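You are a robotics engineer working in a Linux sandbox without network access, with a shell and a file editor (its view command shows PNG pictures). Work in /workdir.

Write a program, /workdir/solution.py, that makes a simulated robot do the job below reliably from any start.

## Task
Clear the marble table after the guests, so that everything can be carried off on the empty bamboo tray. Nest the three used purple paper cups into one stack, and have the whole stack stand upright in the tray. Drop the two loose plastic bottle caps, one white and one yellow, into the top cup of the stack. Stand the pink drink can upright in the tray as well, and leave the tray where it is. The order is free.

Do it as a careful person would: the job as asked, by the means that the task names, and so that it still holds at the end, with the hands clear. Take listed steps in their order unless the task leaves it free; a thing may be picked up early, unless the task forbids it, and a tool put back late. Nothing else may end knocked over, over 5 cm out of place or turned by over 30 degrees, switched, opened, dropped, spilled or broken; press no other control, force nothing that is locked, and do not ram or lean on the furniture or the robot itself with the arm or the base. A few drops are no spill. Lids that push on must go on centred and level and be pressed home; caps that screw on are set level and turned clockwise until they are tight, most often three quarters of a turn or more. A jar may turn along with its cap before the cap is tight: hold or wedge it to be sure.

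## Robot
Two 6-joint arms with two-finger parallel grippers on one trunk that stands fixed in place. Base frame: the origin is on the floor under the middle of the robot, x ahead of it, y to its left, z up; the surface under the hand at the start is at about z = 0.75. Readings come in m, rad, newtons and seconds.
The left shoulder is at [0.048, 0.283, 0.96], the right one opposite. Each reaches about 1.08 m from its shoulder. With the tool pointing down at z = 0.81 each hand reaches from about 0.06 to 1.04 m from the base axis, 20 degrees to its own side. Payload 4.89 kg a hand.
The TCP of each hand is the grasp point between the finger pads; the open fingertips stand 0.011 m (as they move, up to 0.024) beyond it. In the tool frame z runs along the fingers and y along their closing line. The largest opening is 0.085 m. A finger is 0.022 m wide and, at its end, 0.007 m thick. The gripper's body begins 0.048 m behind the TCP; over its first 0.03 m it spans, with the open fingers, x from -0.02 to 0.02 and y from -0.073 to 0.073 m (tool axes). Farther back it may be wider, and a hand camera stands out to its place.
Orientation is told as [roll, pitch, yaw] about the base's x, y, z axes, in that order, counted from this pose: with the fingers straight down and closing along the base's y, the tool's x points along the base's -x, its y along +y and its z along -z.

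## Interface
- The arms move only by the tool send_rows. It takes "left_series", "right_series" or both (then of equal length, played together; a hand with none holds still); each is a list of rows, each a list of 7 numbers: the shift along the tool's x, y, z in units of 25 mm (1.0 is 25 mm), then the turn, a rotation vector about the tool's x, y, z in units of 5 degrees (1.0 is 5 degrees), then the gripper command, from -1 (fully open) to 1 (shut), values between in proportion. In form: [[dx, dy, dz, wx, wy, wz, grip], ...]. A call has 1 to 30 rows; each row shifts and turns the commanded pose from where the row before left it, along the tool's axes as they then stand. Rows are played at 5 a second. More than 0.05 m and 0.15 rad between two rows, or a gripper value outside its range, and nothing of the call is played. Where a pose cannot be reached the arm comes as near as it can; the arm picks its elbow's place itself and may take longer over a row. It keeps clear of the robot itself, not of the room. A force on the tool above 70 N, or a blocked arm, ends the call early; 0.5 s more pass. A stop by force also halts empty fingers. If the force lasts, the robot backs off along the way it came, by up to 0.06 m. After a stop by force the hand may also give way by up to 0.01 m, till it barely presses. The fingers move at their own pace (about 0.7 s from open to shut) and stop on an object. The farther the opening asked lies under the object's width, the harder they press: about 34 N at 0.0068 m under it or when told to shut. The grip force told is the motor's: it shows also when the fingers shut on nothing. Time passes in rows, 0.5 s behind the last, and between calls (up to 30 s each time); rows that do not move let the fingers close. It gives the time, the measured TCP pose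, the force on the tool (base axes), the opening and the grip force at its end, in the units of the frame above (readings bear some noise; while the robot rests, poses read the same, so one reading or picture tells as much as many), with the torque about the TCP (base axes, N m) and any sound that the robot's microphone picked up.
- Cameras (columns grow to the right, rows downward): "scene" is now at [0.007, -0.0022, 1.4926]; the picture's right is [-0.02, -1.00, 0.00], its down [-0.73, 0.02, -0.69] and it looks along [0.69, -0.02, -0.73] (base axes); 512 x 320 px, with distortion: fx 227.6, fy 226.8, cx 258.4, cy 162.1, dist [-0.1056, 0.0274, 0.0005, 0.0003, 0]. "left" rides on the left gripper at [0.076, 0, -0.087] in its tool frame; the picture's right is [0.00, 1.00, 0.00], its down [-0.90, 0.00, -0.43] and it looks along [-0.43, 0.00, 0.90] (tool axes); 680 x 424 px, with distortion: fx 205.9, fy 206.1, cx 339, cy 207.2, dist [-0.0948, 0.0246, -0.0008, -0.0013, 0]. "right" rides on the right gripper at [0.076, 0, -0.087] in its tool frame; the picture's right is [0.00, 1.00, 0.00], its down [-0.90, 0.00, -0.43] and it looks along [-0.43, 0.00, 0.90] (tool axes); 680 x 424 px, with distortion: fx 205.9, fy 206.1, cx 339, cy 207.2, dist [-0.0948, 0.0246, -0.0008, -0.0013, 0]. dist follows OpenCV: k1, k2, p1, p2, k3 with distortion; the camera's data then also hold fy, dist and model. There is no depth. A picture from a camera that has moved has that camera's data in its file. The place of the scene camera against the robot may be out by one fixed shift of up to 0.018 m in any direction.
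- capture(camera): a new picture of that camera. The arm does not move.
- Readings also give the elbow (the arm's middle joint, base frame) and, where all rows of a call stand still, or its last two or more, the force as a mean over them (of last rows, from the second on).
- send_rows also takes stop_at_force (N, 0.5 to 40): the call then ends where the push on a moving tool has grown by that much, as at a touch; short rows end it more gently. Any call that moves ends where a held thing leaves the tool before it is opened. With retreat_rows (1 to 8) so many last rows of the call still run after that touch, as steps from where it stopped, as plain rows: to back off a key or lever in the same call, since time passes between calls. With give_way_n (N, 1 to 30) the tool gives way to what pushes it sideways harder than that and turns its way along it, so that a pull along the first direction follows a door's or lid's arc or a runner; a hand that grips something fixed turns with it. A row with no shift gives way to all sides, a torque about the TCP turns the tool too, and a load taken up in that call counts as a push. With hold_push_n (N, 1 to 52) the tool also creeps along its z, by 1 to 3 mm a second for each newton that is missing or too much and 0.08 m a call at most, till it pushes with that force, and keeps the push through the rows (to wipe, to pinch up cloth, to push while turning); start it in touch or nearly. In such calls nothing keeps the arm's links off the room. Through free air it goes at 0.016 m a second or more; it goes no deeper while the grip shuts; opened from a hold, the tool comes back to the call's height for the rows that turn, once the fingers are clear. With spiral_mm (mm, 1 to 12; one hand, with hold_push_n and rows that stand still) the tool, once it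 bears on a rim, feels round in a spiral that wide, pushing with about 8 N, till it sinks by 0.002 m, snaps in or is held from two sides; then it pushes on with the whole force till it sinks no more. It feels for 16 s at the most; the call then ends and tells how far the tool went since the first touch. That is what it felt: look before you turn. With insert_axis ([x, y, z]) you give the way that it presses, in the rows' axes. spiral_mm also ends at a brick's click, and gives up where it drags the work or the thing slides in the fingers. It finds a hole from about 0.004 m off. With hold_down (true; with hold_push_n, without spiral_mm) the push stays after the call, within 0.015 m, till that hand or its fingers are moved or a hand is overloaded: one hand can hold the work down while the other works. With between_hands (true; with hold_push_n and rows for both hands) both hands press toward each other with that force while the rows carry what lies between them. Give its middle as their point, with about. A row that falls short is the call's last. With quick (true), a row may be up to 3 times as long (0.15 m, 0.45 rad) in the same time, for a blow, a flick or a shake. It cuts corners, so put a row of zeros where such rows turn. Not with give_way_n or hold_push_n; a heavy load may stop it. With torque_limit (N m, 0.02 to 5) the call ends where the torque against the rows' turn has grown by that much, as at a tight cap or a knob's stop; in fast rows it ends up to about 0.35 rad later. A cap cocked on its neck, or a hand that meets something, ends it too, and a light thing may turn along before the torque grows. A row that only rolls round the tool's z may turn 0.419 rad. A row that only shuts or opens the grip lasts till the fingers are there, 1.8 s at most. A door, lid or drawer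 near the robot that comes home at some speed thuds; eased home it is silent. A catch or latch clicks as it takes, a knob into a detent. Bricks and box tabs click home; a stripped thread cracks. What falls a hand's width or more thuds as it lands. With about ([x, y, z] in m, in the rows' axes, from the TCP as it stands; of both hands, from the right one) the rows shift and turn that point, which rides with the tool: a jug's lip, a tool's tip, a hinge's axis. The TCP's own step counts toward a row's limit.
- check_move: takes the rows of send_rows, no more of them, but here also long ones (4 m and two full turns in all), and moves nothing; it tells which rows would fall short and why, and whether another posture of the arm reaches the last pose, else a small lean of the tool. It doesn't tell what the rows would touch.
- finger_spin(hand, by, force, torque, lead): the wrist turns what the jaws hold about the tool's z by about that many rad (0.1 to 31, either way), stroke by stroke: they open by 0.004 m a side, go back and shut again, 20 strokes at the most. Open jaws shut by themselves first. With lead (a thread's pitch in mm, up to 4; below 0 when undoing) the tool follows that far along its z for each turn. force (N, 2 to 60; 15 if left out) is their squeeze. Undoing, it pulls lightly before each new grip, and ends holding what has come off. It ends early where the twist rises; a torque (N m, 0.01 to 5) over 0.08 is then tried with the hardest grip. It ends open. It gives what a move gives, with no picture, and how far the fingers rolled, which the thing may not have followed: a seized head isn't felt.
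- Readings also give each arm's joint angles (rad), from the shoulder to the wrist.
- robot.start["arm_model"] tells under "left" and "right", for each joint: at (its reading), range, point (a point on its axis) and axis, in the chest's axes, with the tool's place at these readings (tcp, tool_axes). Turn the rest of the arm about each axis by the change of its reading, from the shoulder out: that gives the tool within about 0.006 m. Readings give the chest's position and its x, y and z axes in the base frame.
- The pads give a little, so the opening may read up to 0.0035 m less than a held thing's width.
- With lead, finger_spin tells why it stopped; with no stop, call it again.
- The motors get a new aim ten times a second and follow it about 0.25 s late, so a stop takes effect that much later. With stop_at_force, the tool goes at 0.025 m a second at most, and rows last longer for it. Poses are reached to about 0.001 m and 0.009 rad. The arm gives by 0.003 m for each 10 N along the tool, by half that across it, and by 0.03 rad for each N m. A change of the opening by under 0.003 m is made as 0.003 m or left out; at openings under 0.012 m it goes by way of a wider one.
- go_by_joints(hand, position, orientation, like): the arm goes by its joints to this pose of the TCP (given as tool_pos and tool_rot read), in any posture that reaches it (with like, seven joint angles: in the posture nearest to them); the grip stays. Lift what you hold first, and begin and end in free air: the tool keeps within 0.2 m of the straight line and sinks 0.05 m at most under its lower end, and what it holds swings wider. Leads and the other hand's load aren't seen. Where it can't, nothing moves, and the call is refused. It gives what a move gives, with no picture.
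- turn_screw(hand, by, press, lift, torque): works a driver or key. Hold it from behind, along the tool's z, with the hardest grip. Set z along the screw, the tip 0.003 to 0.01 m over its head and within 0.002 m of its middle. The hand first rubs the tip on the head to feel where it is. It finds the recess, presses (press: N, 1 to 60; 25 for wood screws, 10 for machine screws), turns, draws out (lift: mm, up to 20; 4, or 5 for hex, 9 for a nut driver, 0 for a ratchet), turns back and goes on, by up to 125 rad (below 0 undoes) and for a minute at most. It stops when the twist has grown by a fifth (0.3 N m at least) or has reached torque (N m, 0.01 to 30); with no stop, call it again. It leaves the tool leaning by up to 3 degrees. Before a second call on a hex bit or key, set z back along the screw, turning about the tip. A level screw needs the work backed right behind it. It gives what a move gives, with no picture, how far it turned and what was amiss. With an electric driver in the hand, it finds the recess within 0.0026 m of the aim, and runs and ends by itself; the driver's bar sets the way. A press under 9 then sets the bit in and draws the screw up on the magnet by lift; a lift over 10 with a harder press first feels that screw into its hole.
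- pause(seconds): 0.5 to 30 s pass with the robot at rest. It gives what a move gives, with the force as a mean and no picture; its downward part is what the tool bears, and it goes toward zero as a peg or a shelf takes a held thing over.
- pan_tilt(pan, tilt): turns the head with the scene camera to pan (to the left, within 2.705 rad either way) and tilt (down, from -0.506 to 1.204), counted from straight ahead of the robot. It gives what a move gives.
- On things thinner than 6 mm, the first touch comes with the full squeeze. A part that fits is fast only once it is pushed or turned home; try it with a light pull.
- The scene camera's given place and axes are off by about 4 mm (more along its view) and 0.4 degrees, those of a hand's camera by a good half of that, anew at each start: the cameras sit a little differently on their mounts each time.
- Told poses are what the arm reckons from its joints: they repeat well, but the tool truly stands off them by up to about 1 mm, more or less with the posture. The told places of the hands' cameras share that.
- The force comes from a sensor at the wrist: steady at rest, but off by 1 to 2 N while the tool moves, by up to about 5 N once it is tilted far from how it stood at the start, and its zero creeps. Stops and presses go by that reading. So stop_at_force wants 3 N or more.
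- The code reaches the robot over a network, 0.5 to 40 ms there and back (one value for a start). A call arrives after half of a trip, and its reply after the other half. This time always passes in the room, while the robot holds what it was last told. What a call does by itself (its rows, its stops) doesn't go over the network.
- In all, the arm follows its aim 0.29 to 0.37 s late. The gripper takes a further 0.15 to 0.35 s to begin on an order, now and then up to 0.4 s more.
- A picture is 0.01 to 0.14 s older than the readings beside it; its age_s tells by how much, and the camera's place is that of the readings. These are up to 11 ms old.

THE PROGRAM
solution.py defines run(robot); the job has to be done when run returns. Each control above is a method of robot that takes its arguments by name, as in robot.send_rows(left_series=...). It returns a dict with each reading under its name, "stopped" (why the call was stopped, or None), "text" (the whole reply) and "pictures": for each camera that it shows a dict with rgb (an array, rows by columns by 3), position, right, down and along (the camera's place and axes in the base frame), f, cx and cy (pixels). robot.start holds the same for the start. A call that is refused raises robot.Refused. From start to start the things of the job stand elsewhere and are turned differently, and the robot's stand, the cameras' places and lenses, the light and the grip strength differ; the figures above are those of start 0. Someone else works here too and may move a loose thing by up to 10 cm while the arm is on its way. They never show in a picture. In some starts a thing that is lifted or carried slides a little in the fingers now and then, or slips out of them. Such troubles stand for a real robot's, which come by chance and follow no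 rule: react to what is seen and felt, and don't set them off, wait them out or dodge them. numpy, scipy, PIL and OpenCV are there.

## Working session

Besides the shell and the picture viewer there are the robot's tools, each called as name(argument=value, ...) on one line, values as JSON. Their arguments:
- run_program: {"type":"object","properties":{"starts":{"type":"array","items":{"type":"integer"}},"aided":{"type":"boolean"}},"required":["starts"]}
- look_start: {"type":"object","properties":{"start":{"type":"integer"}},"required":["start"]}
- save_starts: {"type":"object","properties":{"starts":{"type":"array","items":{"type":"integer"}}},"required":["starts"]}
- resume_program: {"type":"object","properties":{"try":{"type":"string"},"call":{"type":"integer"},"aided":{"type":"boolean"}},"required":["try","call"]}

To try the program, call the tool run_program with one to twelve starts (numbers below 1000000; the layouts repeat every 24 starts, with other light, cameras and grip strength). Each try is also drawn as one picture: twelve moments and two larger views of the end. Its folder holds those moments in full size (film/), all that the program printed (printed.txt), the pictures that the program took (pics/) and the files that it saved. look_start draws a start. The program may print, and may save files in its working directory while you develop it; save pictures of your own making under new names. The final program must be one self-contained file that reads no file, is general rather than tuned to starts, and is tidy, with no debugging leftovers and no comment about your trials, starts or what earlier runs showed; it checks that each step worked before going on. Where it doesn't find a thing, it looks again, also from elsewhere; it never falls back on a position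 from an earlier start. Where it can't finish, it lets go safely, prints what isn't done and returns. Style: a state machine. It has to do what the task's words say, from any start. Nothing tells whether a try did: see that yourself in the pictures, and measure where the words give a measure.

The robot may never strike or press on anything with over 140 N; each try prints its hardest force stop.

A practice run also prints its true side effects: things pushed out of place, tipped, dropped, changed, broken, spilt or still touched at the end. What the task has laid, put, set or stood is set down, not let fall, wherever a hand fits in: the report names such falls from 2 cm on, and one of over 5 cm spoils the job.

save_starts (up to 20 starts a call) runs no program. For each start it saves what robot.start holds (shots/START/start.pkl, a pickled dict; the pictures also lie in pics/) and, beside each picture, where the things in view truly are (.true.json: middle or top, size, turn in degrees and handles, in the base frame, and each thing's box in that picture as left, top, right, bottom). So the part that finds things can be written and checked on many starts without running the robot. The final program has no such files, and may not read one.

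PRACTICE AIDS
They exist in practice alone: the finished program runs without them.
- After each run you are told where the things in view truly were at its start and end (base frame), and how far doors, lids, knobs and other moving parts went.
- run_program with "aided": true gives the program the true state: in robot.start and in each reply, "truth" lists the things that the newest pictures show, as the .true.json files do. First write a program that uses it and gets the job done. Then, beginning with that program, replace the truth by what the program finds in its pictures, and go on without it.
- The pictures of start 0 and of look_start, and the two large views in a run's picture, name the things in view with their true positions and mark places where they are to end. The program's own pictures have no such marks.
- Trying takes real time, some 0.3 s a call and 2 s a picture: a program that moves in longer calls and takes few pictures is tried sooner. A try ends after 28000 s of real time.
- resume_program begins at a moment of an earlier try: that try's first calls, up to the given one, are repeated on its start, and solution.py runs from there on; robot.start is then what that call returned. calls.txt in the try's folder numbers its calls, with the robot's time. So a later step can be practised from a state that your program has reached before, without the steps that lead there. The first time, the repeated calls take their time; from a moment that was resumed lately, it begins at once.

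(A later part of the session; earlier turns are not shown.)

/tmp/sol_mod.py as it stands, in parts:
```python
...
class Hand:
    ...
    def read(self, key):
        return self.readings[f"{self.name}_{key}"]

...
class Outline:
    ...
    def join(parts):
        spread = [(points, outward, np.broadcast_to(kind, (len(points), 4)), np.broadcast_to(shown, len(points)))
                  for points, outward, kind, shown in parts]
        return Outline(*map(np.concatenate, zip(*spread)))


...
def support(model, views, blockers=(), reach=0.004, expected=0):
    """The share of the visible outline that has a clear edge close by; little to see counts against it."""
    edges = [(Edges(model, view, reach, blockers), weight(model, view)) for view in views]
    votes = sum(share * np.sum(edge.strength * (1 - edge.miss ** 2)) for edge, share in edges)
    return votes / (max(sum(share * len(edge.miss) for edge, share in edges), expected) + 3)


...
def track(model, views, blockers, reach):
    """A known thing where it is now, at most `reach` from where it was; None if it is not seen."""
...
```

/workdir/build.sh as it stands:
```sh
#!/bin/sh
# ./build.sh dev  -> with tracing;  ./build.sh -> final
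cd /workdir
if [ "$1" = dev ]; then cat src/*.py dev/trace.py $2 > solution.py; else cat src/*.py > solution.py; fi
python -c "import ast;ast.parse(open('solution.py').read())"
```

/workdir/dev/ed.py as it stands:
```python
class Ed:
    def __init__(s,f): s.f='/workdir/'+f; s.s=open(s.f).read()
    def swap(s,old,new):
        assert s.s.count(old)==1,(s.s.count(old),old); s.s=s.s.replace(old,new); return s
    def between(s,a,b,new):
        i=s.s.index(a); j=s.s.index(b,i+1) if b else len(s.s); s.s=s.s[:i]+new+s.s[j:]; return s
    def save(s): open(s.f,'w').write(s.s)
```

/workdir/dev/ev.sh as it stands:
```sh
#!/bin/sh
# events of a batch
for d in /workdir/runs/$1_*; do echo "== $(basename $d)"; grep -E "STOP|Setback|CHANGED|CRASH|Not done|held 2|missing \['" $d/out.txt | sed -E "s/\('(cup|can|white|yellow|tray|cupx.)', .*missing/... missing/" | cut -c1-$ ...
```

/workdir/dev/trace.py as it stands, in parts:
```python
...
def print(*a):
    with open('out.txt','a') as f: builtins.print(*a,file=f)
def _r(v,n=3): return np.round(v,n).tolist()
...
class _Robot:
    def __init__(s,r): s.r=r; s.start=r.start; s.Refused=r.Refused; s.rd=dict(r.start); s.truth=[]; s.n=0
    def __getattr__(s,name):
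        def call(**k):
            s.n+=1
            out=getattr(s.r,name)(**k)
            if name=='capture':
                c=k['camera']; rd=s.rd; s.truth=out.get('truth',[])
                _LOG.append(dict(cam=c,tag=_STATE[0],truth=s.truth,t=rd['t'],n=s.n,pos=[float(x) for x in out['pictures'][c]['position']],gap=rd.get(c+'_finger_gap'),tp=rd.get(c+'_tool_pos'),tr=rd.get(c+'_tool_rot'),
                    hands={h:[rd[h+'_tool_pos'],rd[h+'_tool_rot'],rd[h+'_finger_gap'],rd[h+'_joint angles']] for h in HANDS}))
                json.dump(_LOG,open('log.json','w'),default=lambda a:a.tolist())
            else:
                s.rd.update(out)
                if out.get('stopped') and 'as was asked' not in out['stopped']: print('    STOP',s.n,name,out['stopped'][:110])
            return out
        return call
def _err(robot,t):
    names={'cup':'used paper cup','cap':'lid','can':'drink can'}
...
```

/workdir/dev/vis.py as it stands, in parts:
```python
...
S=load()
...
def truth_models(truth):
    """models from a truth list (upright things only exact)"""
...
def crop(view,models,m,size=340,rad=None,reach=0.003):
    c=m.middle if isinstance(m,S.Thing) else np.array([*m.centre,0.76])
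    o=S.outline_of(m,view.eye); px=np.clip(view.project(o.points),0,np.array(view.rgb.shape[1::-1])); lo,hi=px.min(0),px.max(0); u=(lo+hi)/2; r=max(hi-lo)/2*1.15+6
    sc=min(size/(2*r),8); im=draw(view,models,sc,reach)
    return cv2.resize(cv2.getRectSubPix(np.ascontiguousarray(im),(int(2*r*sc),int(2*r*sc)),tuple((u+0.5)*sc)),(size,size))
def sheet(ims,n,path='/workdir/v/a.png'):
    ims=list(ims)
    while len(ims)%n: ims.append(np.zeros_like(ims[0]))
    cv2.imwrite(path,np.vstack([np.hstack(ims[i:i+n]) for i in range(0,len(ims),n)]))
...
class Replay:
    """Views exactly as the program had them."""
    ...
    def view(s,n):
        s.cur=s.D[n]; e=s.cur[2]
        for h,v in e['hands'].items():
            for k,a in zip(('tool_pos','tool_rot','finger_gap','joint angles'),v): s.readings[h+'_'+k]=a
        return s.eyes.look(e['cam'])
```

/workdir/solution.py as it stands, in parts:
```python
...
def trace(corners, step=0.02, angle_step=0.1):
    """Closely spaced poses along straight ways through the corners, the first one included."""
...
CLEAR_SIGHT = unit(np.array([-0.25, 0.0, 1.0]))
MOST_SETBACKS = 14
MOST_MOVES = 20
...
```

```bash
cd /workdir && sh dev/ev.sh 013 170 | grep -v "did not close"; cut -c1-260 runs/013_start44/out.txt | head -70
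```

```text
== 013_start40
      held 2 True 0.65 ('can', [0.664, 0.442, 0.835], 2)
 138.5 #97 check_hold (0.7s) ('can', [0.664, 0.442, 0.835], 2) gap 0.0654 bite 0.068 err[20.0, 7.0, -20.0]/0 CHANGED
      held 2 True 0.54 ('can', [1.019, 0.28, 0.855], 0)
== 013_start41
== 013_start42
== 013_start43
== 013_start44
Setback: the cup is not where it was
      held 2 True 0.92 ('cup', [0.754, 0.049, 0.853], 11)
  72.5 #46 check_hold (1.1s) ('cup', [0.754, 0.049, 0.853], 11) gap 0.0061 bite 0.010 err[1.0, -2.0, -0.0]/10 CHANGED
      held 2 True 0.93 ('cup', [0.675, -0.347, 0.837], 6)
Setback: the cup slipped out of the fingers
Not done: the cups are not in one stack; the white cap is not in the top cup; the yellow cap is not in the top cup; a cup does not stand in the tray; a cup does not stand
== 013_start45
      held 2 True 0.83 ('cupx3', [1.059, 0.361, 0.834], 1)
== 013_start46
== 013_start47
== 013_start48
== 013_start49
== 013_start50
== 013_start51
  30.4 #16 begin (6.2s) ('cup', [0.657, -0.051, 0.828], 0)err[-2.0, 0.0, 1.0]/0 ('cup', [0.761, 0.111, 0.828], 0)err[-2.0, -1.0, 1.0]/0 ('cup', [0.672, -0.35, 0.828], 0)err[-1.0, 3.0, 1.0]/0 ('can', [0.638, 0.48, 0.808], 0)err[-2.0, -2.0, 0.0]/0 ('yellow', [0.
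  40.3 #21 survey (1.2s) ('cup', [0.66, -0.051, 0.828], 0)err[1.0, 0.0, 1.0]/0 ('cup', [0.763, 0.112, 0.828], 0)err[0.0, -0.0, 1.0]/0 ('cup', [0.674, -0.351, 0.828], 0)err[1.0, 2.0, 1.0]/0 ('can', [0.64, 0.481, 0.808], 0)err[0.0, -1.0, 0.0]/0 ('yellow', [0.57,
  40.3 #21 choose (0.0s) ('cup', [0.763, 0.112, 0.828], 0) left spin 345 flipped False cost 0.000
Setback: the cup is not where it was
  49.7 #27 recover (0.0s) 
  55.1 #32 survey (1.3s) ('cup', [0.659, -0.051, 0.828], 0)err[0.0, 0.0, 1.0]/0 ('cup', [0.674, -0.351, 0.828], 0)err[1.0, 2.0, 1.0]/0 ('cup', [0.826, 0.119, 0.828], 0)err[0.0, -0.0, 1.0]/0 ('can', [0.64, 0.481, 0.808], 0)err[0.0, -1.0, 0.0]/0 ('white', [0.549
  55.1 #32 choose (0.0s) ('cup', [0.826, 0.119, 0.828], 0) left spin 345 flipped False cost 0.000
  65.8 #38 approach (0.1s) ('cup', [0.827, 0.118, 0.828], 0) err[1.0, -1.0, 1.0]/0
  68.8 #40 grasp (0.0s) ('cup', [0.827, 0.118, 0.852], 0) gap 0.0051 bite 0.027 err[1.0, -1.0, 25.0]/0
  68.8 #41 check_hold (0.2s) ('cup', [0.827, 0.118, 0.852], 0) gap 0.0051 bite 0.027 err[0.0, -1.0, -1.0]/0
  68.8 #41 lay_route (0.0s) goal ('cup', [0.659, -0.051, 0.857], 0) room 0.030 legs 4
  70.3 #43 check_hold (0.2s) ('cup', [0.827, 0.118, 0.876], 0) gap 0.0051 bite 0.027 err[0.0, -1.0, -0.0]/0
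      held 2 True 0.92 ('cup', [0.754, 0.049, 0.853], 11)
  72.5 #46 check_hold (1.1s) ('cup', [0.754, 0.049, 0.853], 11) gap 0.0061 bite 0.010 err[1.0, -2.0, -0.0]/10 CHANGED
  72.5 #46 lay_route (0.0s) goal ('cup', [0.659, -0.051, 0.848], 0) room 0.030 legs 4
  74.9 #48 check_hold (0.2s) ('cup', [0.754, 0.049, 0.874], 11) gap 0.0061 bite 0.010 err[1.0, -1.0, -1.0]/10
  76.5 #50 check_hold (0.2s) ('cup', [0.742, 0.043, 0.876], 0) gap 0.0061 bite 0.010 err[1.0, -1.0, -1.0]/1
  79.0 #52 check_hold (0.2s) ('cup', [0.742, 0.043, 1.018], 0) gap 0.0054 bite 0.010 err[1.0, -1.0, -1.0]/1
  79.0 #55 check_goal (0.2s) ('cup', [0.659, -0.051, 0.828], 0) -> carry
  81.7 #57 check_hold (0.2s) ('cup', [0.659, -0.051, 1.018], 0) gap 0.0054 bite 0.010 err[1.0, 0.0, -2.0]/1
  81.7 #60 check_goal (0.2s) ('cup', [0.659, -0.051, 0.828], 0) -> lower
  90.2 #62 lower (0.0s) ('cup', [0.659, -0.051, 0.848], 0) gap 0.0054 bite 0.010 err[0.0, 0.0, 21.0]/0
  93.0 #64 let_go (0.0s) in set()
  98.6 #69 survey (0.9s) ('cupx2', [0.659, -0.052, 0.827], 0)err[1.0, -0.0, 0.0]/0 ('cup', [0.674, -0.352, 0.828], 0)err[1.0, 1.0, 1.0]/0 ('can', [0.641, 0.481, 0.808], 0)err[1.0, -1.0, 0.0]/0 ('white', [0.55, -0.299, 0.758], 0)err[1.0, 1.0, 0.0]/0 ('yellow', 
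  98.6 #69 choose (0.0s) ('cup', [0.674, -0.352, 0.828], 0) right spin 0 flipped False cost 0.000
 108.4 #75 approach (0.1s) ('cup', [0.675, -0.353, 0.828], 0) err[2.0, 0.0, 1.0]/0
 111.6 #77 grasp (0.0s) ('cup', [0.675, -0.353, 0.853], 0) gap 0.0054 bite 0.027 err[2.0, 0.0, 26.0]/0
      held 2 True 0.93 ('cup', [0.675, -0.347, 0.837], 6)
 111.6 #79 check_hold (1.1s) ('cup', [0.675, -0.347, 0.837], 6) gap 0.0054 bite 0.015 err[2.0, 0.0, -2.0]/5
 111.6 #79 lay_route (0.0s) goal ('cup', [0.659, -0.052, 0.867], 0) room 0.030 legs 5
Setback: the cup slipped out of the fingers
 117.4 #82 recover (0.0s) 
 122.2 #87 survey (2.2s) ('cupx2', [0.658, -0.053, 0.827], 0)err[0.0, -1.0, 0.0]/0 ('can', [0.64, 0.481, 0.808], 0)err[0.0, -1.0, 0.0]/0 ('yellow', [0.569, 0.139, 0.758], 0)err[0.0, -1.0, 0.0]/0 ('white', [0.549, -0.299, 0.758], 0)err[0.0, 1.0, 0.0]/0 ('cup', 
 122.2 #87 choose (0.0s) ('cup', [0.669, -0.337, 0.788], 84) right spin 0 flipped False cost 0.000
 135.2 #93 approach (0.2s) ('cup', [0.667, -0.337, 0.788], 84) err[-1.0, 1.0, 2.0]/85
Setback: the fingers did not close on the cup
 139.8 #96 recover (0.0s) 
 146.0 #101 survey (1.5s) ('cupx2', [0.658, -0.052, 0.828], 0)err[0.0, -0.0, 1.0]/0 ('can', [0.64, 0.48, 0.808], 0)err[0.0, -2.0, 0.0]/0 ('white', [0.549, -0.299, 0.758], 0)err[0.0, 1.0, 0.0]/0 ('yellow', [0.569, 0.139, 0.758], 0)err[0.0, -1.0, 0.0]/0 ('cup', 
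 146.0 #101 choose (0.0s) ('cup', [0.668, -0.337, 0.788], 84) right spin 0 flipped False cost 0.000
 158.2 #107 approach (0.2s) ('cup', [0.666, -0.337, 0.788], 84) err[-1.0, 1.0, 2.0]/85
Setback: the fingers did not close on the cup
 163.0 #110 recover (0.0s) 
 169.2 #115 survey (1.5s) ('cupx2', [0.659, -0.052, 0.828], 0)err[1.0, 0.0, 1.0]/0 ('can', [0.64, 0.481, 0.808], 0)err[0.0, -1.0, 0.0]/0 ('yellow', [0.569, 0.139, 0.758], 0)err[0.0, -1.0, 0.0]/0 ('white', [0.549, -0.298, 0.758], 0)err[0.0, 2.0, 0.0]/0 ('cup', 
 169.2 #115 choose (0.0s) ('cup', [0.667, -0.336, 0.788], 84) right spin 0 flipped False cost 0.000
 181.5 #121 approach (0.2s) ('cup', [0.664, -0.337, 0.788], 84) err[-2.0, 1.0, 2.0]/85
Setback: the fingers did not close on the cup
 186.1 #124 recover (0.0s) 
 192.3 #129 survey (1.5s) ('cupx2', [0.658, -0.052, 0.828], 0)err[0.0, -0.0, 1.0]/0 ('can', [0.64, 0.48, 0.808], 0)err[0.0, -2.0, 0.0]/0 ('white', [0.549, -0.299, 0.758], 0)err[-0.0, 1.0, 0.0]/0 ('yellow', [0.569, 0.139, 0.758], 0)err[0.0, -1.0, 0.0]/0 ('cup',
 192.3 #129 choose (0.0s) ('cup', [0.665, -0.336, 0.788], 84) right spin 0 flipped False cost 0.000
 204.5 #135 approach (0.2s) ('cup', [0.663, -0.336, 0.788], 84) err[-1.0, 1.0, 2.0]/85
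Setback: the fingers did not close on the cup
 209.3 #138 recover (0.0s) 
 215.7 #143 survey (1.5s) ('cupx2', [0.658, -0.052, 0.828], 0)err[0.0, -0.0, 1.0]/0 ('can', [0.64, 0.48, 0.808], 0)err[-0.0, -2.0, 0.0]/0 ('white', [0.549, -0.299, 0.758], 0)err[-0.0, 1.0, 0.0]/0 ('yellow', [0.569, 0.139, 0.758], 0)err[-0.0, -1.0, 0.0]/0 ('cup
 215.7 #143 choose (0.0s) ('cup', [0.664, -0.336, 0.788], 84) right spin 0 flipped False cost 0.000
 228.0 #149 approach (0.2s) ('cup', [0.663, -0.336, 0.788], 84) err[-1.0, 1.0, 2.0]/85
Setback: the fingers did not close on the cup
 232.6 #152 recover (0.0s) 
 238.8 #157 survey (1.5s) ('cupx2', [0.658, -0.052, 0.828], 0)err[0.0, 0.0, 1.0]/0 ('can', [0.64, 0.48, 0.808], 0)err[0.0, -2.0, 0.0]/0 ('white', [0.549, -0.298, 0.758], 0)err[-0.0, 2.0, 0.0]/0 ('yellow', [0.569, 0.139, 0.758], 0)err[0.0, -1.0, 0.0]/0 ('cup', 
 238.8 #157 choose (0.0s) ('cup', [0.664, -0.335, 0.788], 84) right spin 0 flipped False cost 0.004
 251.0 #163 approach (0.2s) ('cup', [0.663, -0.335, 0.788], 84) err[-1.0, 2.0, 2.0]/85
Setback: the fingers did not close on the cup
 255.6 #166 recover (0.0s) 
 261.8 #171 survey (1.5s) ('cupx2', [0.658, -0.052, 0.827], 0)err[0.0, -0.0, 0.0]/0 ('can', [0.64, 0.48, 0.808], 0)err[0.0, -2.0, 0.0]/0 ('yellow', [0.569, 0.139, 0.758], 0)err[0.0, -1.0, 0.0]/0 ('white', [0.549, -0.299, 0.758], 0)err[0.0, 1.0, 0.0]/0 ('cup', 
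 261.8 #171 choose (0.1s) ('cup', [0.665, -0.335, 0.788], 84) right spin 0 flipped False cost 0.000
 274.1 #177 approach (0.2s) ('cup', [0.663, -0.335, 0.788], 84) err[-1.0, 1.0, 2.0]/85
Setback: the fingers did not close on the cup
 278.9 #180 recover (0.0s) 
 285.1 #185 survey (1.6s) ('cupx2', [0.658, -0.052, 0.828], 0)err[-0.0, -0.0, 1.0]/0 ('can', [0.64, 0.48, 0.808], 0)err[0.0, -2.0, 0.0]/0 ('white', [0.549, -0.299, 0.758], 0)err[-0.0, 1.0, 0.0]/0 ('yellow', [0.569, 0.139, 0.758], 0)err[-0.0, -1.0, 0.0]/0 ('cup
 285.1 #185 choose (0.0s) ('cup', [0.666, -0.335, 0.788], 84) right spin 0 flipped False cost 0.000
 297.4 #191 approach (0.2s) ('cup', [0.664, -0.334, 0.788], 84) err[-1.0, 1.0, 2.0]/85
```

View /workdir/runs/013_start44/film.png

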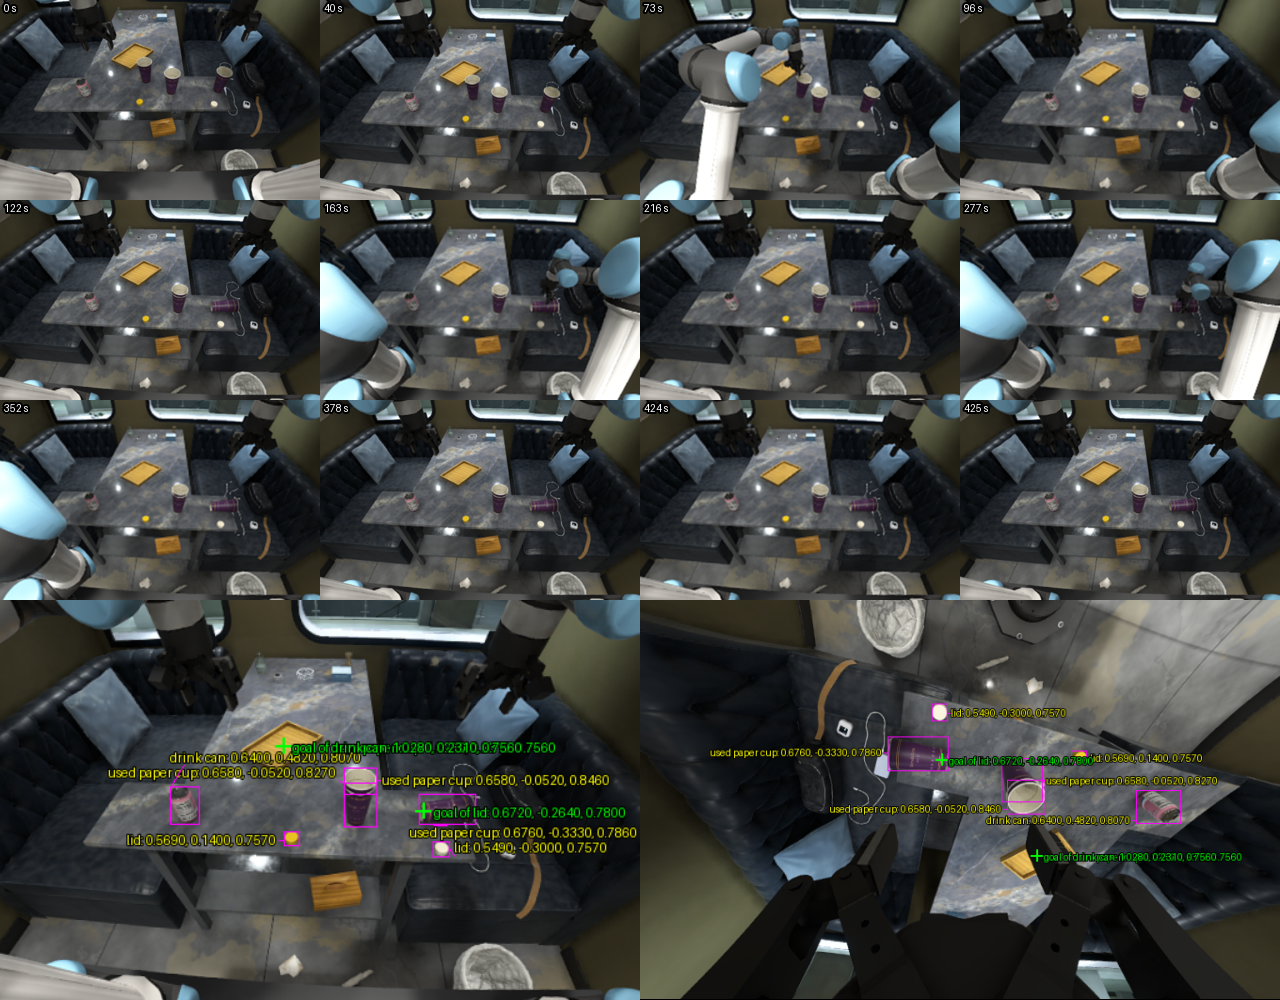

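```bash
cd /workdir && sed -n 74,100p runs/013_start44/calls.txt | cut -c1-330; echo; cut -c1-200 runs/013_start40/out.txt | sed -n '/ choose.*can/,/let_go/p'; sed -n 40,200p dev/vis.py
```

```text
74 106.3 s capture
75 108.4 s send_rows
76 110.0 s send_rows
77 111.6 s send_rows
78 111.6 s capture
79 111.9 s capture
80 114.2 s send_rows
81 115.6 s send_rows
82 117.4 s send_rows
83 119.6 s send_rows
84 122.2 s send_rows
85 122.3 s capture
86 122.3 s capture
87 122.3 s capture
88 127.1 s send_rows
89 130.7 s send_rows
90 130.8 s capture
91 132.6 s send_rows
92 132.7 s capture
93 135.2 s send_rows
94 136.6 s send_rows
95 137.8 s send_rows
96 139.8 s send_rows
97 143.4 s send_rows
98 146.0 s send_rows
99 146.0 s capture
100 146.1 s capture

 120.5 #85 choose (1.6s) ('can', [0.645, 0.431, 0.808], 0) left spin 29 flipped False cost 0.000
 133.3 #91 approach (0.1s) ('can', [0.654, 0.439, 0.808], 0) err[9.0, 9.0, 0.0]/0
 136.4 #93 grasp (0.0s) ('can', [0.654, 0.439, 0.833], 0) gap 0.0654 bite 0.088 err[9.0, 9.0, 26.0]/0
 136.4 #94 check_hold (0.1s) ('can', [0.654, 0.439, 0.833], 0) gap 0.0654 bite 0.088 err[9.0, 5.0, 1.0]/0
 136.4 #94 lay_route (0.7s) goal ('can', [1.022, 0.28, 0.814], 0) room 0.017 legs 4
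      held 2 True 0.65 ('can', [0.664, 0.442, 0.835], 2)
 138.5 #97 check_hold (0.7s) ('can', [0.664, 0.442, 0.835], 2) gap 0.0654 bite 0.068 err[20.0, 7.0, -20.0]/0 CHANGED
 138.5 #97 lay_route (0.7s) goal ('can', [1.022, 0.28, 0.814], 0) room 0.017 legs 3
 141.3 #99 check_hold (0.1s) ('can', [0.664, 0.442, 0.855], 2) gap 0.0654 bite 0.068 err[20.0, 8.0, -21.0]/0
 144.3 #101 check_hold (0.1s) ('can', [0.843, 0.361, 0.855], 1) gap 0.0654 bite 0.068 err[21.0, 0.0, -21.0]/1
 144.3 #104 check_goal (0.1s) ('tray', [1.048, 0.208], 86) -> carry
      held 1 False 0.57 ('can', [1.019, 0.28, 0.855], 0)
      held 2 True 0.54 ('can', [1.019, 0.28, 0.855], 0)
 147.5 #107 check_hold (0.6s) ('can', [1.022, 0.28, 0.856], 0) gap 0.0654 bite 0.068 err[20.0, -7.0, -20.0]/2
 147.5 #110 check_goal (0.1s) ('tray', [1.048, 0.208], 86) -> lower
 152.9 #112 lower (0.1s) ('can', [1.022, 0.28, 0.811], 0) gap 0.0654 bite 0.068 err[20.0, -7.0, -20.0]/2
 156.2 #114 let_go (0.0s) in set()
    o=S.outline_of(m,view.eye); px=np.clip(view.project(o.points),0,np.array(view.rgb.shape[1::-1])); lo,hi=px.min(0),px.max(0); u=(lo+hi)/2; r=max(hi-lo)/2*1.15+6
    sc=min(size/(2*r),8); im=draw(view,models,sc,reach)
    return cv2.resize(cv2.getRectSubPix(np.ascontiguousarray(im),(int(2*r*sc),int(2*r*sc)),tuple((u+0.5)*sc)),(size,size))
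def sheet(ims,n,path='/workdir/v/a.png'):
    ims=list(ims)
    while len(ims)%n: ims.append(np.zeros_like(ims[0]))
    cv2.imwrite(path,np.vstack([np.hstack(ims[i:i+n]) for i in range(0,len(ims),n)]))
def calibrate_truth(L):
    """mounts from true positions"""
    mounts={}; gains={}
    first=[x for x in L[:12] if x[2]['tag'] in('calib','survey','begin')]
    allm=truth_models({(t['name'],tuple(t.get('centre',t.get('top')))):t for x in first for t in x[2]['truth']}.values())
    for c in ('left','right','scene'):
        vs=[mkview(*x) for x in first if x[2]['cam']==c]
        gains[c]=np.median([gains_of(v) for v in vs],0)
        vs=[mkview(*x,gains=gains[c]) for x in first if x[2]['cam']==c]
        ms=[m for m in allm if isinstance(m,S.Thing) and m.kind!='can']
        sp=[0.003]*3+[0.005]*3 if c!='scene' else [0.012]*3+[0.008]*3
        def build(x):
            vv=[replace(v,mount=x) for v in vs]; return [(m,v) for m in ms for v in vv]
        mounts[c]=S.fit(build,sp,(0.02 if c=='scene' else 0.008,0.008,0.005,0.003,0.003))
    return mounts,gains
import ast,re
class Replay:
    """Views exactly as the program had them."""
    def __init__(s,run):
        s.dir='/workdir/runs/'+run; s.L=list(run_pics(s.dir)); s.D={x[2]['n']:x for x in s.L}
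        s.out=open(s.dir+'/out.txt').read()
        s.readings=dict(start(0)); s.start=s.readings
        s.hands=[S.Hand(s,h,s.readings) for h in S.HANDS]; s.eyes=S.Eyes(s,s.hands)
        for x in s.L[:3]: s.view(x[2]['n'])
        m=re.search(r'mounts (\{.*\})',s.out)
        s.eyes.mounts={k:np.array(v)/1000 for k,v in ast.literal_eval(m.group(1)).items()}
    def capture(s,camera): return {'pictures':{camera:picture(*s.cur[:2])}}
    def view(s,n):
        s.cur=s.D[n]; e=s.cur[2]
        for h,v in e['hands'].items():
            for k,a in zip(('tool_pos','tool_rot','finger_gap','joint angles'),v): s.readings[h+'_'+k]=a
        return s.eyes.look(e['cam'])
```

```bash
cd /workdir/dev && cat > t_a40.py <<'EOF'
from vis import *
R=Replay('013_start40')
ims=[]
for n in (88,90,94,96,101,106):
    if n not in R.D: print('no',n,[k for k in R.D if abs(k-n)<4]); continue
    v=R.view(n); e=R.cur[2]
    can=[m for m in truth_models(e['truth']) if getattr(m,'kind','')=='can'][0]
    print(n,e['cam'],e['tag'],can.foot,S.support(can,[v]),S.support(can,[v],reach=0.002))
    seen=S.track(can,[v],[],0.03)
    print('  track',seen and (seen.foot-can.foot).round(4),seen and S.support(seen,[v]))
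    ims.append(crop(v,[can],can,size=420))
sheet(ims,3)
EOF
python t_a40.py
```

```text
88 left approach [0.645 0.43  0.75 ] 0.8179504357814261 0.7924144399767674
  track [-0.0008  0.0004  0.    ] 0.8506316671757902
90 left approach [0.645 0.43  0.75 ] 0.8026893160012482 0.7824997834274975
  track [0.0089 0.0086 0.    ] 0.8277505568944341
94 left check_hold [0.645 0.434 0.775] 0.5919795968509021 0.5511198182259617
  track [-0.0014  0.0002  0.    ] 0.6458112220930258
96 left check_hold [0.644 0.435 0.798] 0.6834361553102642 0.6845923877450103
  track [0.0038 0.004  0.    ] 0.6900341708395737
101 left check_hold [0.822 0.361 0.819] 0.6637464894773679 0.6039093780367621
  track [-0.0012  0.001   0.    ] 0.7299954599337259
106 left check_hold [1.002 0.287 0.819] 0.5526983134169742 0.46958193951080934
  track [0.0039 0.0016 0.    ] 0.6172802966570625
```

View /workdir/v/a.png

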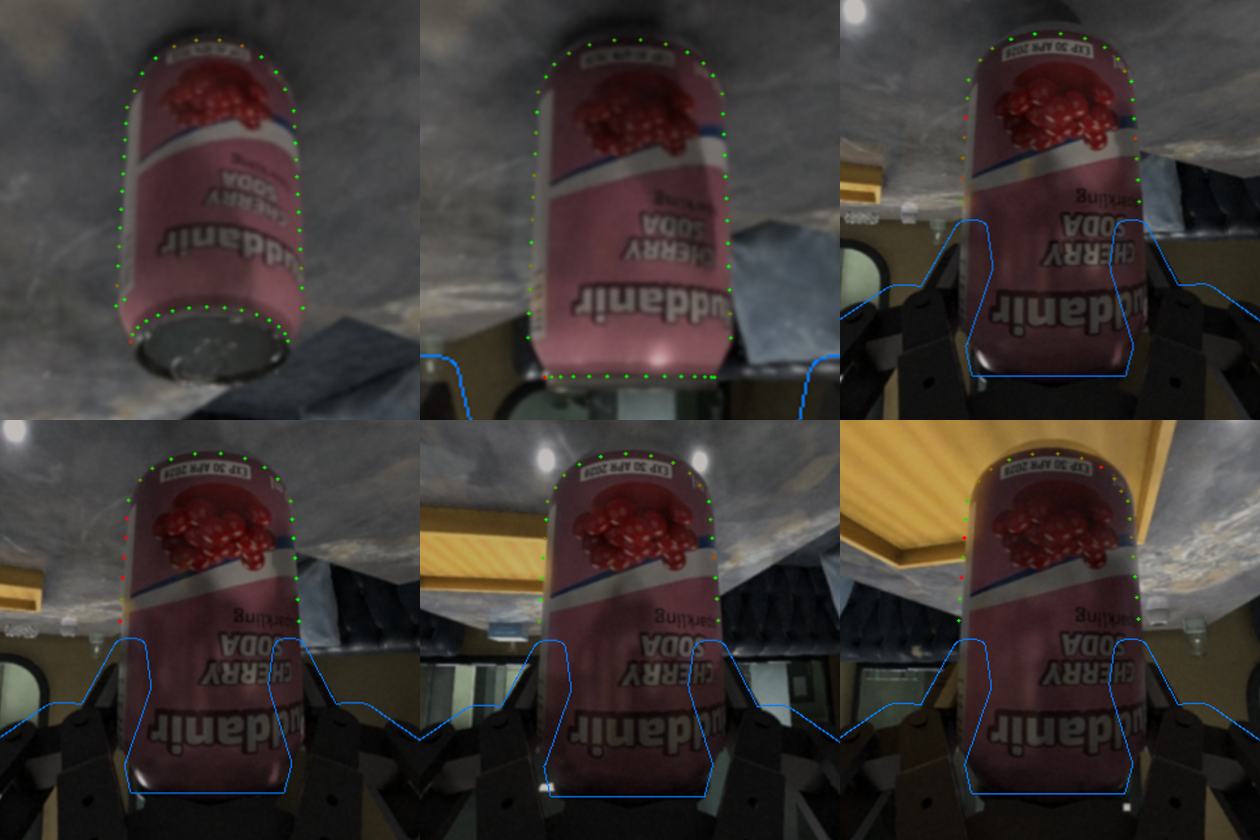

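```bash
cd /workdir && ls runs | sed 's/_start.*//' | uniq -c | tr '\n' ' '; echo; for d in runs/00[89]_* runs/01[0-9]_*; do [ -f $d/out.txt ] || continue; python - $d <<'EOF'
import sys,re
L=open(sys.argv[1]+'/out.txt').read().splitlines()
ev=[];t0=None;last=None
for l in L:
    m=re.match(r"\s*([\d.]+) #(\d+) (grasp|check_hold|lower) \S+ \('(\w+)', \[(.*?)\], (\d+)\) gap ([\d.]+) bite (-?[\d.]+) (\S.*)?",l)
    if m:
        t=float(m[1]); b=float(m[8])
        if m[3]=='grasp': t0=t; last=b; kind=m[4]
        elif abs(b-last)>0.002: ev.append('%s +%.0fs %.0f>%.0f t%s'%(m[4],t-t0,last*1000,b*1000,m[6])); last=b
        tl=t
    if l.startswith('Setback') and ('slip' in l or 'slid' in l or 'seen' in l): ev.append('[%s after +%.0fs]'%(l[13:40],tl-t0))
if ev: print(sys.argv[1][5:],'; '.join(ev))
EOF
done
```

```text
      1 003       1 004       1 005       2 006       8 007       1 008       2 009       8 010      12 011      12 012      12 013 
008_start3 cup +0s 22>17 t0; cup +7s 17>22 t1
009_start3 cup +13s 22>30 t1; cupx3 +14s 110>116 t0
009_start7 cup +5s 22>26 t40; cup +7s 22>38 t23; cup +9s 38>20 t12
010_start12 cup +25s 27>6 t68; cup +29s 6>15 t22; cup +34s 15>20 t10; cup +38s 20>18 t15; cup +59s 18>23 t1; can +5s 88>94 t2
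010_start7 can +0s 88>64 t1
010_start8 cup +13s 27>32 t1; cupx3 +4s 110>108 t0
010_start9 cup +20s 27>32 t1
011_start12 cup +0s 27>35 t1
011_start20 cup +9s 27>33 t1; cupx3 +4s 110>108 t0
011_start22 cup +0s 27>17 t1; cup +11s 17>26 t1; cupx3 +5s 110>114 t0
012_start38 cup +9s 27>32 t1
012_start39 cup +4s 27>31 t1
013_start40 can +2s 88>68 t2
013_start44 cup +4s 27>10 t11; cup +0s 27>15 t6; [cup slipped out of the fing after +0s]
013_start45 cupx3 +18s 110>114 t1
```

```bash
cd /workdir && ls dev; grep -rl "arm_model" dev runs/00*/solution.py 2>/dev/null | head; ls runs/ | head -20; cat dev/lib.py | head -40
```

```text
base.py
crops.py
data.py
e1.py
e2.py
ed.py
ev.sh
eyes_truth.py
held_data.py
job_draft.py
kplot.py
ksim.py
lib.py
patches.py
t_a40.py
t_bias.py
t_can.py
t_canfit.py
t_caps.py
t_col.py
t_dims.py
t_f2.py
t_find.py
t_find2.py
t_h2.py
t_h3.py
t_h4.py
t_h5.py
t_h6.py
t_held.py
t_inside.py
t_into.py
t_kin.py
t_mask.py
t_plan.py
t_v1.py
trace.py
vis.py
runs/005_start0/solution.py
runs/006_start1/solution.py
runs/006_start2/solution.py
runs/007_start10/solution.py
runs/007_start11/solution.py
runs/007_start19/solution.py
runs/007_start2/solution.py
runs/007_start3/solution.py
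runs/007_start4/solution.py
runs/007_start5/solution.py
003_start0
004_start0
005_start0
006_start1
006_start2
007_start10
007_start11
007_start19
007_start2
007_start3
007_start4
007_start5
007_start7
008_start3
009_start3
009_start7
010_start12
010_start13
010_start14
010_start15
import glob,pickle,json,sys,os
def load(pattern='src/*.py'):
    src=''.join(open(f).read() for f in sorted(glob.glob('/workdir/'+pattern)))
    open('/tmp/sol_mod.py','w').write(src); sys.path.insert(0,'/tmp')
    import sol_mod; return sol_mod
def start(s): return pickle.load(open(f'/workdir/shots/{s}/start.pkl','rb'))
def truth(s):
    T={}
    for c in ['scene','left','right']:
        for t in json.load(open(f'/workdir/shots/{s}/pics/000_{c}.true.json'))['things']:
            T[(t['name'],tuple(t.get('centre',t.get('top'))))]=t
    return list(T.values())
import numpy as np, cv2
def run_pics(d):
    """yield (path, picture dict, log entry)"""
    log=json.load(open(d+'/log.json'))
    fs=[f for f in sorted(glob.glob(d+'/pics/*.png'),key=lambda f:int(os.path.basename(f).split('_')[0])) if not os.path.basename(f).startswith('000')]
    i=0
    for e in log:
        while i<len(fs):
            f=fs[i]; i+=1
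            j=json.load(open(f[:-4]+'.json'))
            if f.endswith(e['cam']+'.png') and np.allclose(j['position'],e['pos'],atol=2e-4):
                yield f,j,e; break
def picture(f,j=None):
    j=dict(j or json.load(open(f[:-4]+'.json'))); j['rgb']=cv2.imread(f)[:,:,::-1].copy()
    for k in ('position','right','down','along','dist'): j[k]=np.array(j[k],float)
    return j
def proj(p,X):
    q=(X-p['position'])@np.array([p['right'],p['down'],p['along']]).T
    x,y=q[...,0]/q[...,2],q[...,1]/q[...,2]; r=x*x+y*y; k1,k2,p1,p2,_=p['dist']; g=1+k1*r+k2*r*r
    return np.stack([p['f']*(x*g+2*p1*x*y+p2*(r+2*x*x))+p['cx'],p['fy']*(y*g+p1*(r+2*y*y)+2*p2*x*y)+p['cy']],-1)
```

```bash
cd /workdir && python - <<'EOF'
import sys; sys.path.insert(0,'dev')
from ed import Ed
e=Ed('dev/trace.py')
e.swap("""                s.rd.update(out)
""","""                s.rd.update(out)
                ser=k.get('left_series') or k.get('right_series'); h='left' if k.get('left_series') else 'right'
                if ser and len(ser)==1 and not any(ser[0][:6]): print('    grip',s.n,h,'asked %.4f gap %.4f force %.1f'%((1-ser[0][6])/2*0.085,out[h+'_finger_gap'],out[h+'_grasp_force']))
                if 'stop_at_force' in k: print('    feel',s.n,bool(out.get('stopped')),_r(out[h+'_ft_force'],1))
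""")
e.swap("""def __init__(s,r): s.r=r; s.start=r.start;""","""def __init__(s,r): s.r=r; s.start=r.start; print('keys','arm_model' in r.start);""")
e.save()
EOF
./build.sh dev; sed -i 's/^MOST_SETBACKS = 14/MOST_SETBACKS = 1/' solution.py
```

```text
(no output)
```

resume_program(try="013_start44", call=84, aided=true)

```text
start 44: the program ran to its end; ended at 210 s after 52 calls; force stops 0; side effects: cup right tipped; picture: runs/014_start44/film.png
truly, at the start (base frame, m): used paper cup middle [0.763, 0.112, 0.827], turned 135.0 degrees; used paper cup middle [0.673, -0.353, 0.827], turned 110.0 degrees; cup far top [0.763, 0.112, 0.759], turned 135.0 degrees; used paper cup middle [0.659, -0.051, 0.827], turned -178.0 degrees; bamboo tray top [1.028, 0.231, 0.756], turned -35.0 degrees; lid middle [0.549, -0.3, 0.757], turned -90.0 degrees; cup right top [0.673, -0.353, 0.759], turned 110.0 degrees; lid middle [0.569, 0.14, 0.757], turned -90.0 degrees; drink can middle [0.64, 0.482, 0.807], turned 59.0 degrees
truly, at the end (base frame, m): used paper cup middle [0.658, -0.052, 0.846], turned 119.0 degrees; cup near top [0.658, -0.052, 0.759], turned -178.0 degrees; used paper cup middle [0.674, -0.337, 0.786], turned 172.0 degrees; used paper cup middle [0.658, -0.052, 0.827], turned -178.0 degrees; bamboo tray top [1.028, 0.231, 0.756], turned -35.0 degrees; lid middle [0.549, -0.3, 0.757], turned -90.0 degrees; cup right top [0.672, -0.269, 0.78], turned 172.0 degrees; lid middle [0.569, 0.14, 0.757], turned -90.0 degrees; drink can middle [0.64, 0.482, 0.807], turned 59.0 degrees
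['Setback: the fingers did not close on the cup', 'Setback: the fingers did not close on the cup', 'Not done: the cups are not in one stack; the yellow cap is not in the top cup; the white cap is not in the top cup; a cup does not stand in the tray; a cup does not stand in the tray; a can does not stand in the tray']
```

```bash
cd /workdir && cut -c1-200 runs/014_start44/out.txt; ls runs/014_start44/pics | tail -30 | tr '\n' ' '
```

```text
keys True
 151.1 #16 begin (6.9s) ('cupx2', [0.656, -0.052, 0.827], 0)err[-2.0, 0.0, 0.0]/0 ('can', [0.637, 0.48, 0.808], 0)err[-3.0, -2.0, 0.0]/0 ('yellow', [0.567, 0.14, 0.758], 0)err[-2.0, -0.0, 0.0]/0 ('whi
 161.8 #21 survey (1.3s) ('cupx2', [0.658, -0.052, 0.828], 0)err[-0.0, -0.0, 1.0]/0 ('can', [0.64, 0.48, 0.808], 0)err[-0.0, -2.0, 0.0]/0 ('yellow', [0.569, 0.139, 0.758], 0)err[-0.0, -1.0, 0.0]/0 ('w
 161.8 #21 choose (0.0s) ('cup', [0.668, -0.338, 0.788], 84) right spin 0 flipped False cost 0.000
 173.7 #27 approach (0.1s) ('cup', [0.668, -0.338, 0.788], 84) err[0.0, 0.0, 2.0]/85
    grip 28 right asked 0.0592 gap 0.0609 force 4.5
Setback: the fingers did not close on the cup
    grip 29 right asked 0.0850 gap 0.0853 force 0.2
 178.4 #30 recover (0.0s) 
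 184.6 #35 survey (1.4s) ('cupx2', [0.658, -0.053, 0.828], 0)err[0.0, -1.0, 1.0]/0 ('can', [0.64, 0.481, 0.808], 0)err[0.0, -1.0, 0.0]/0 ('white', [0.549, -0.299, 0.758], 0)err[-0.0, 1.0, 0.0]/0 ('yel
 184.6 #35 choose (0.0s) ('cup', [0.672, -0.337, 0.788], 84) right spin 0 flipped False cost 0.000
 196.7 #41 approach (0.2s) ('cup', [0.671, -0.337, 0.788], 84) err[-1.0, 1.0, 2.0]/85
    grip 42 right asked 0.0592 gap 0.0609 force 5.0
Setback: the fingers did not close on the cup
    grip 43 right asked 0.0850 gap 0.0853 force 0.0
 201.5 #44 recover (0.0s) 
 207.9 #49 survey (1.5s) ('cupx2', [0.658, -0.053, 0.828], 0)err[-0.0, -1.0, 1.0]/0 ('can', [0.64, 0.48, 0.808], 0)err[-0.0, -2.0, 0.0]/0 ('yellow', [0.569, 0.138, 0.758], 0)err[-0.0, -2.0, 0.0]/0 ('w
 207.9 #49 choose (0.0s) 
 207.9 #52 finish (0.1s) 
Not done: the cups are not in one stack; the yellow cap is not in the top cup; the white cap is not in the top cup; a cup does not stand in the tray; a cup does not stand in the tray; a can does not s
126_right.json 126_right.png 127_scene.json 127_scene.png 130_right.json 130_right.png 133_right.json 133_right.png 141_left.json 141_left.png 142_right.json 142_right.png 143_scene.json 143_scene.png 146_right.json 146_right.png 148_right.json 148_right.png 157_left.json 157_left.png 158_right.json 158_right.png 159_scene.json 159_scene.png 160_left.json 160_left.png 161_right.json 161_right.png 162_scene.json 162_scene.png 
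```

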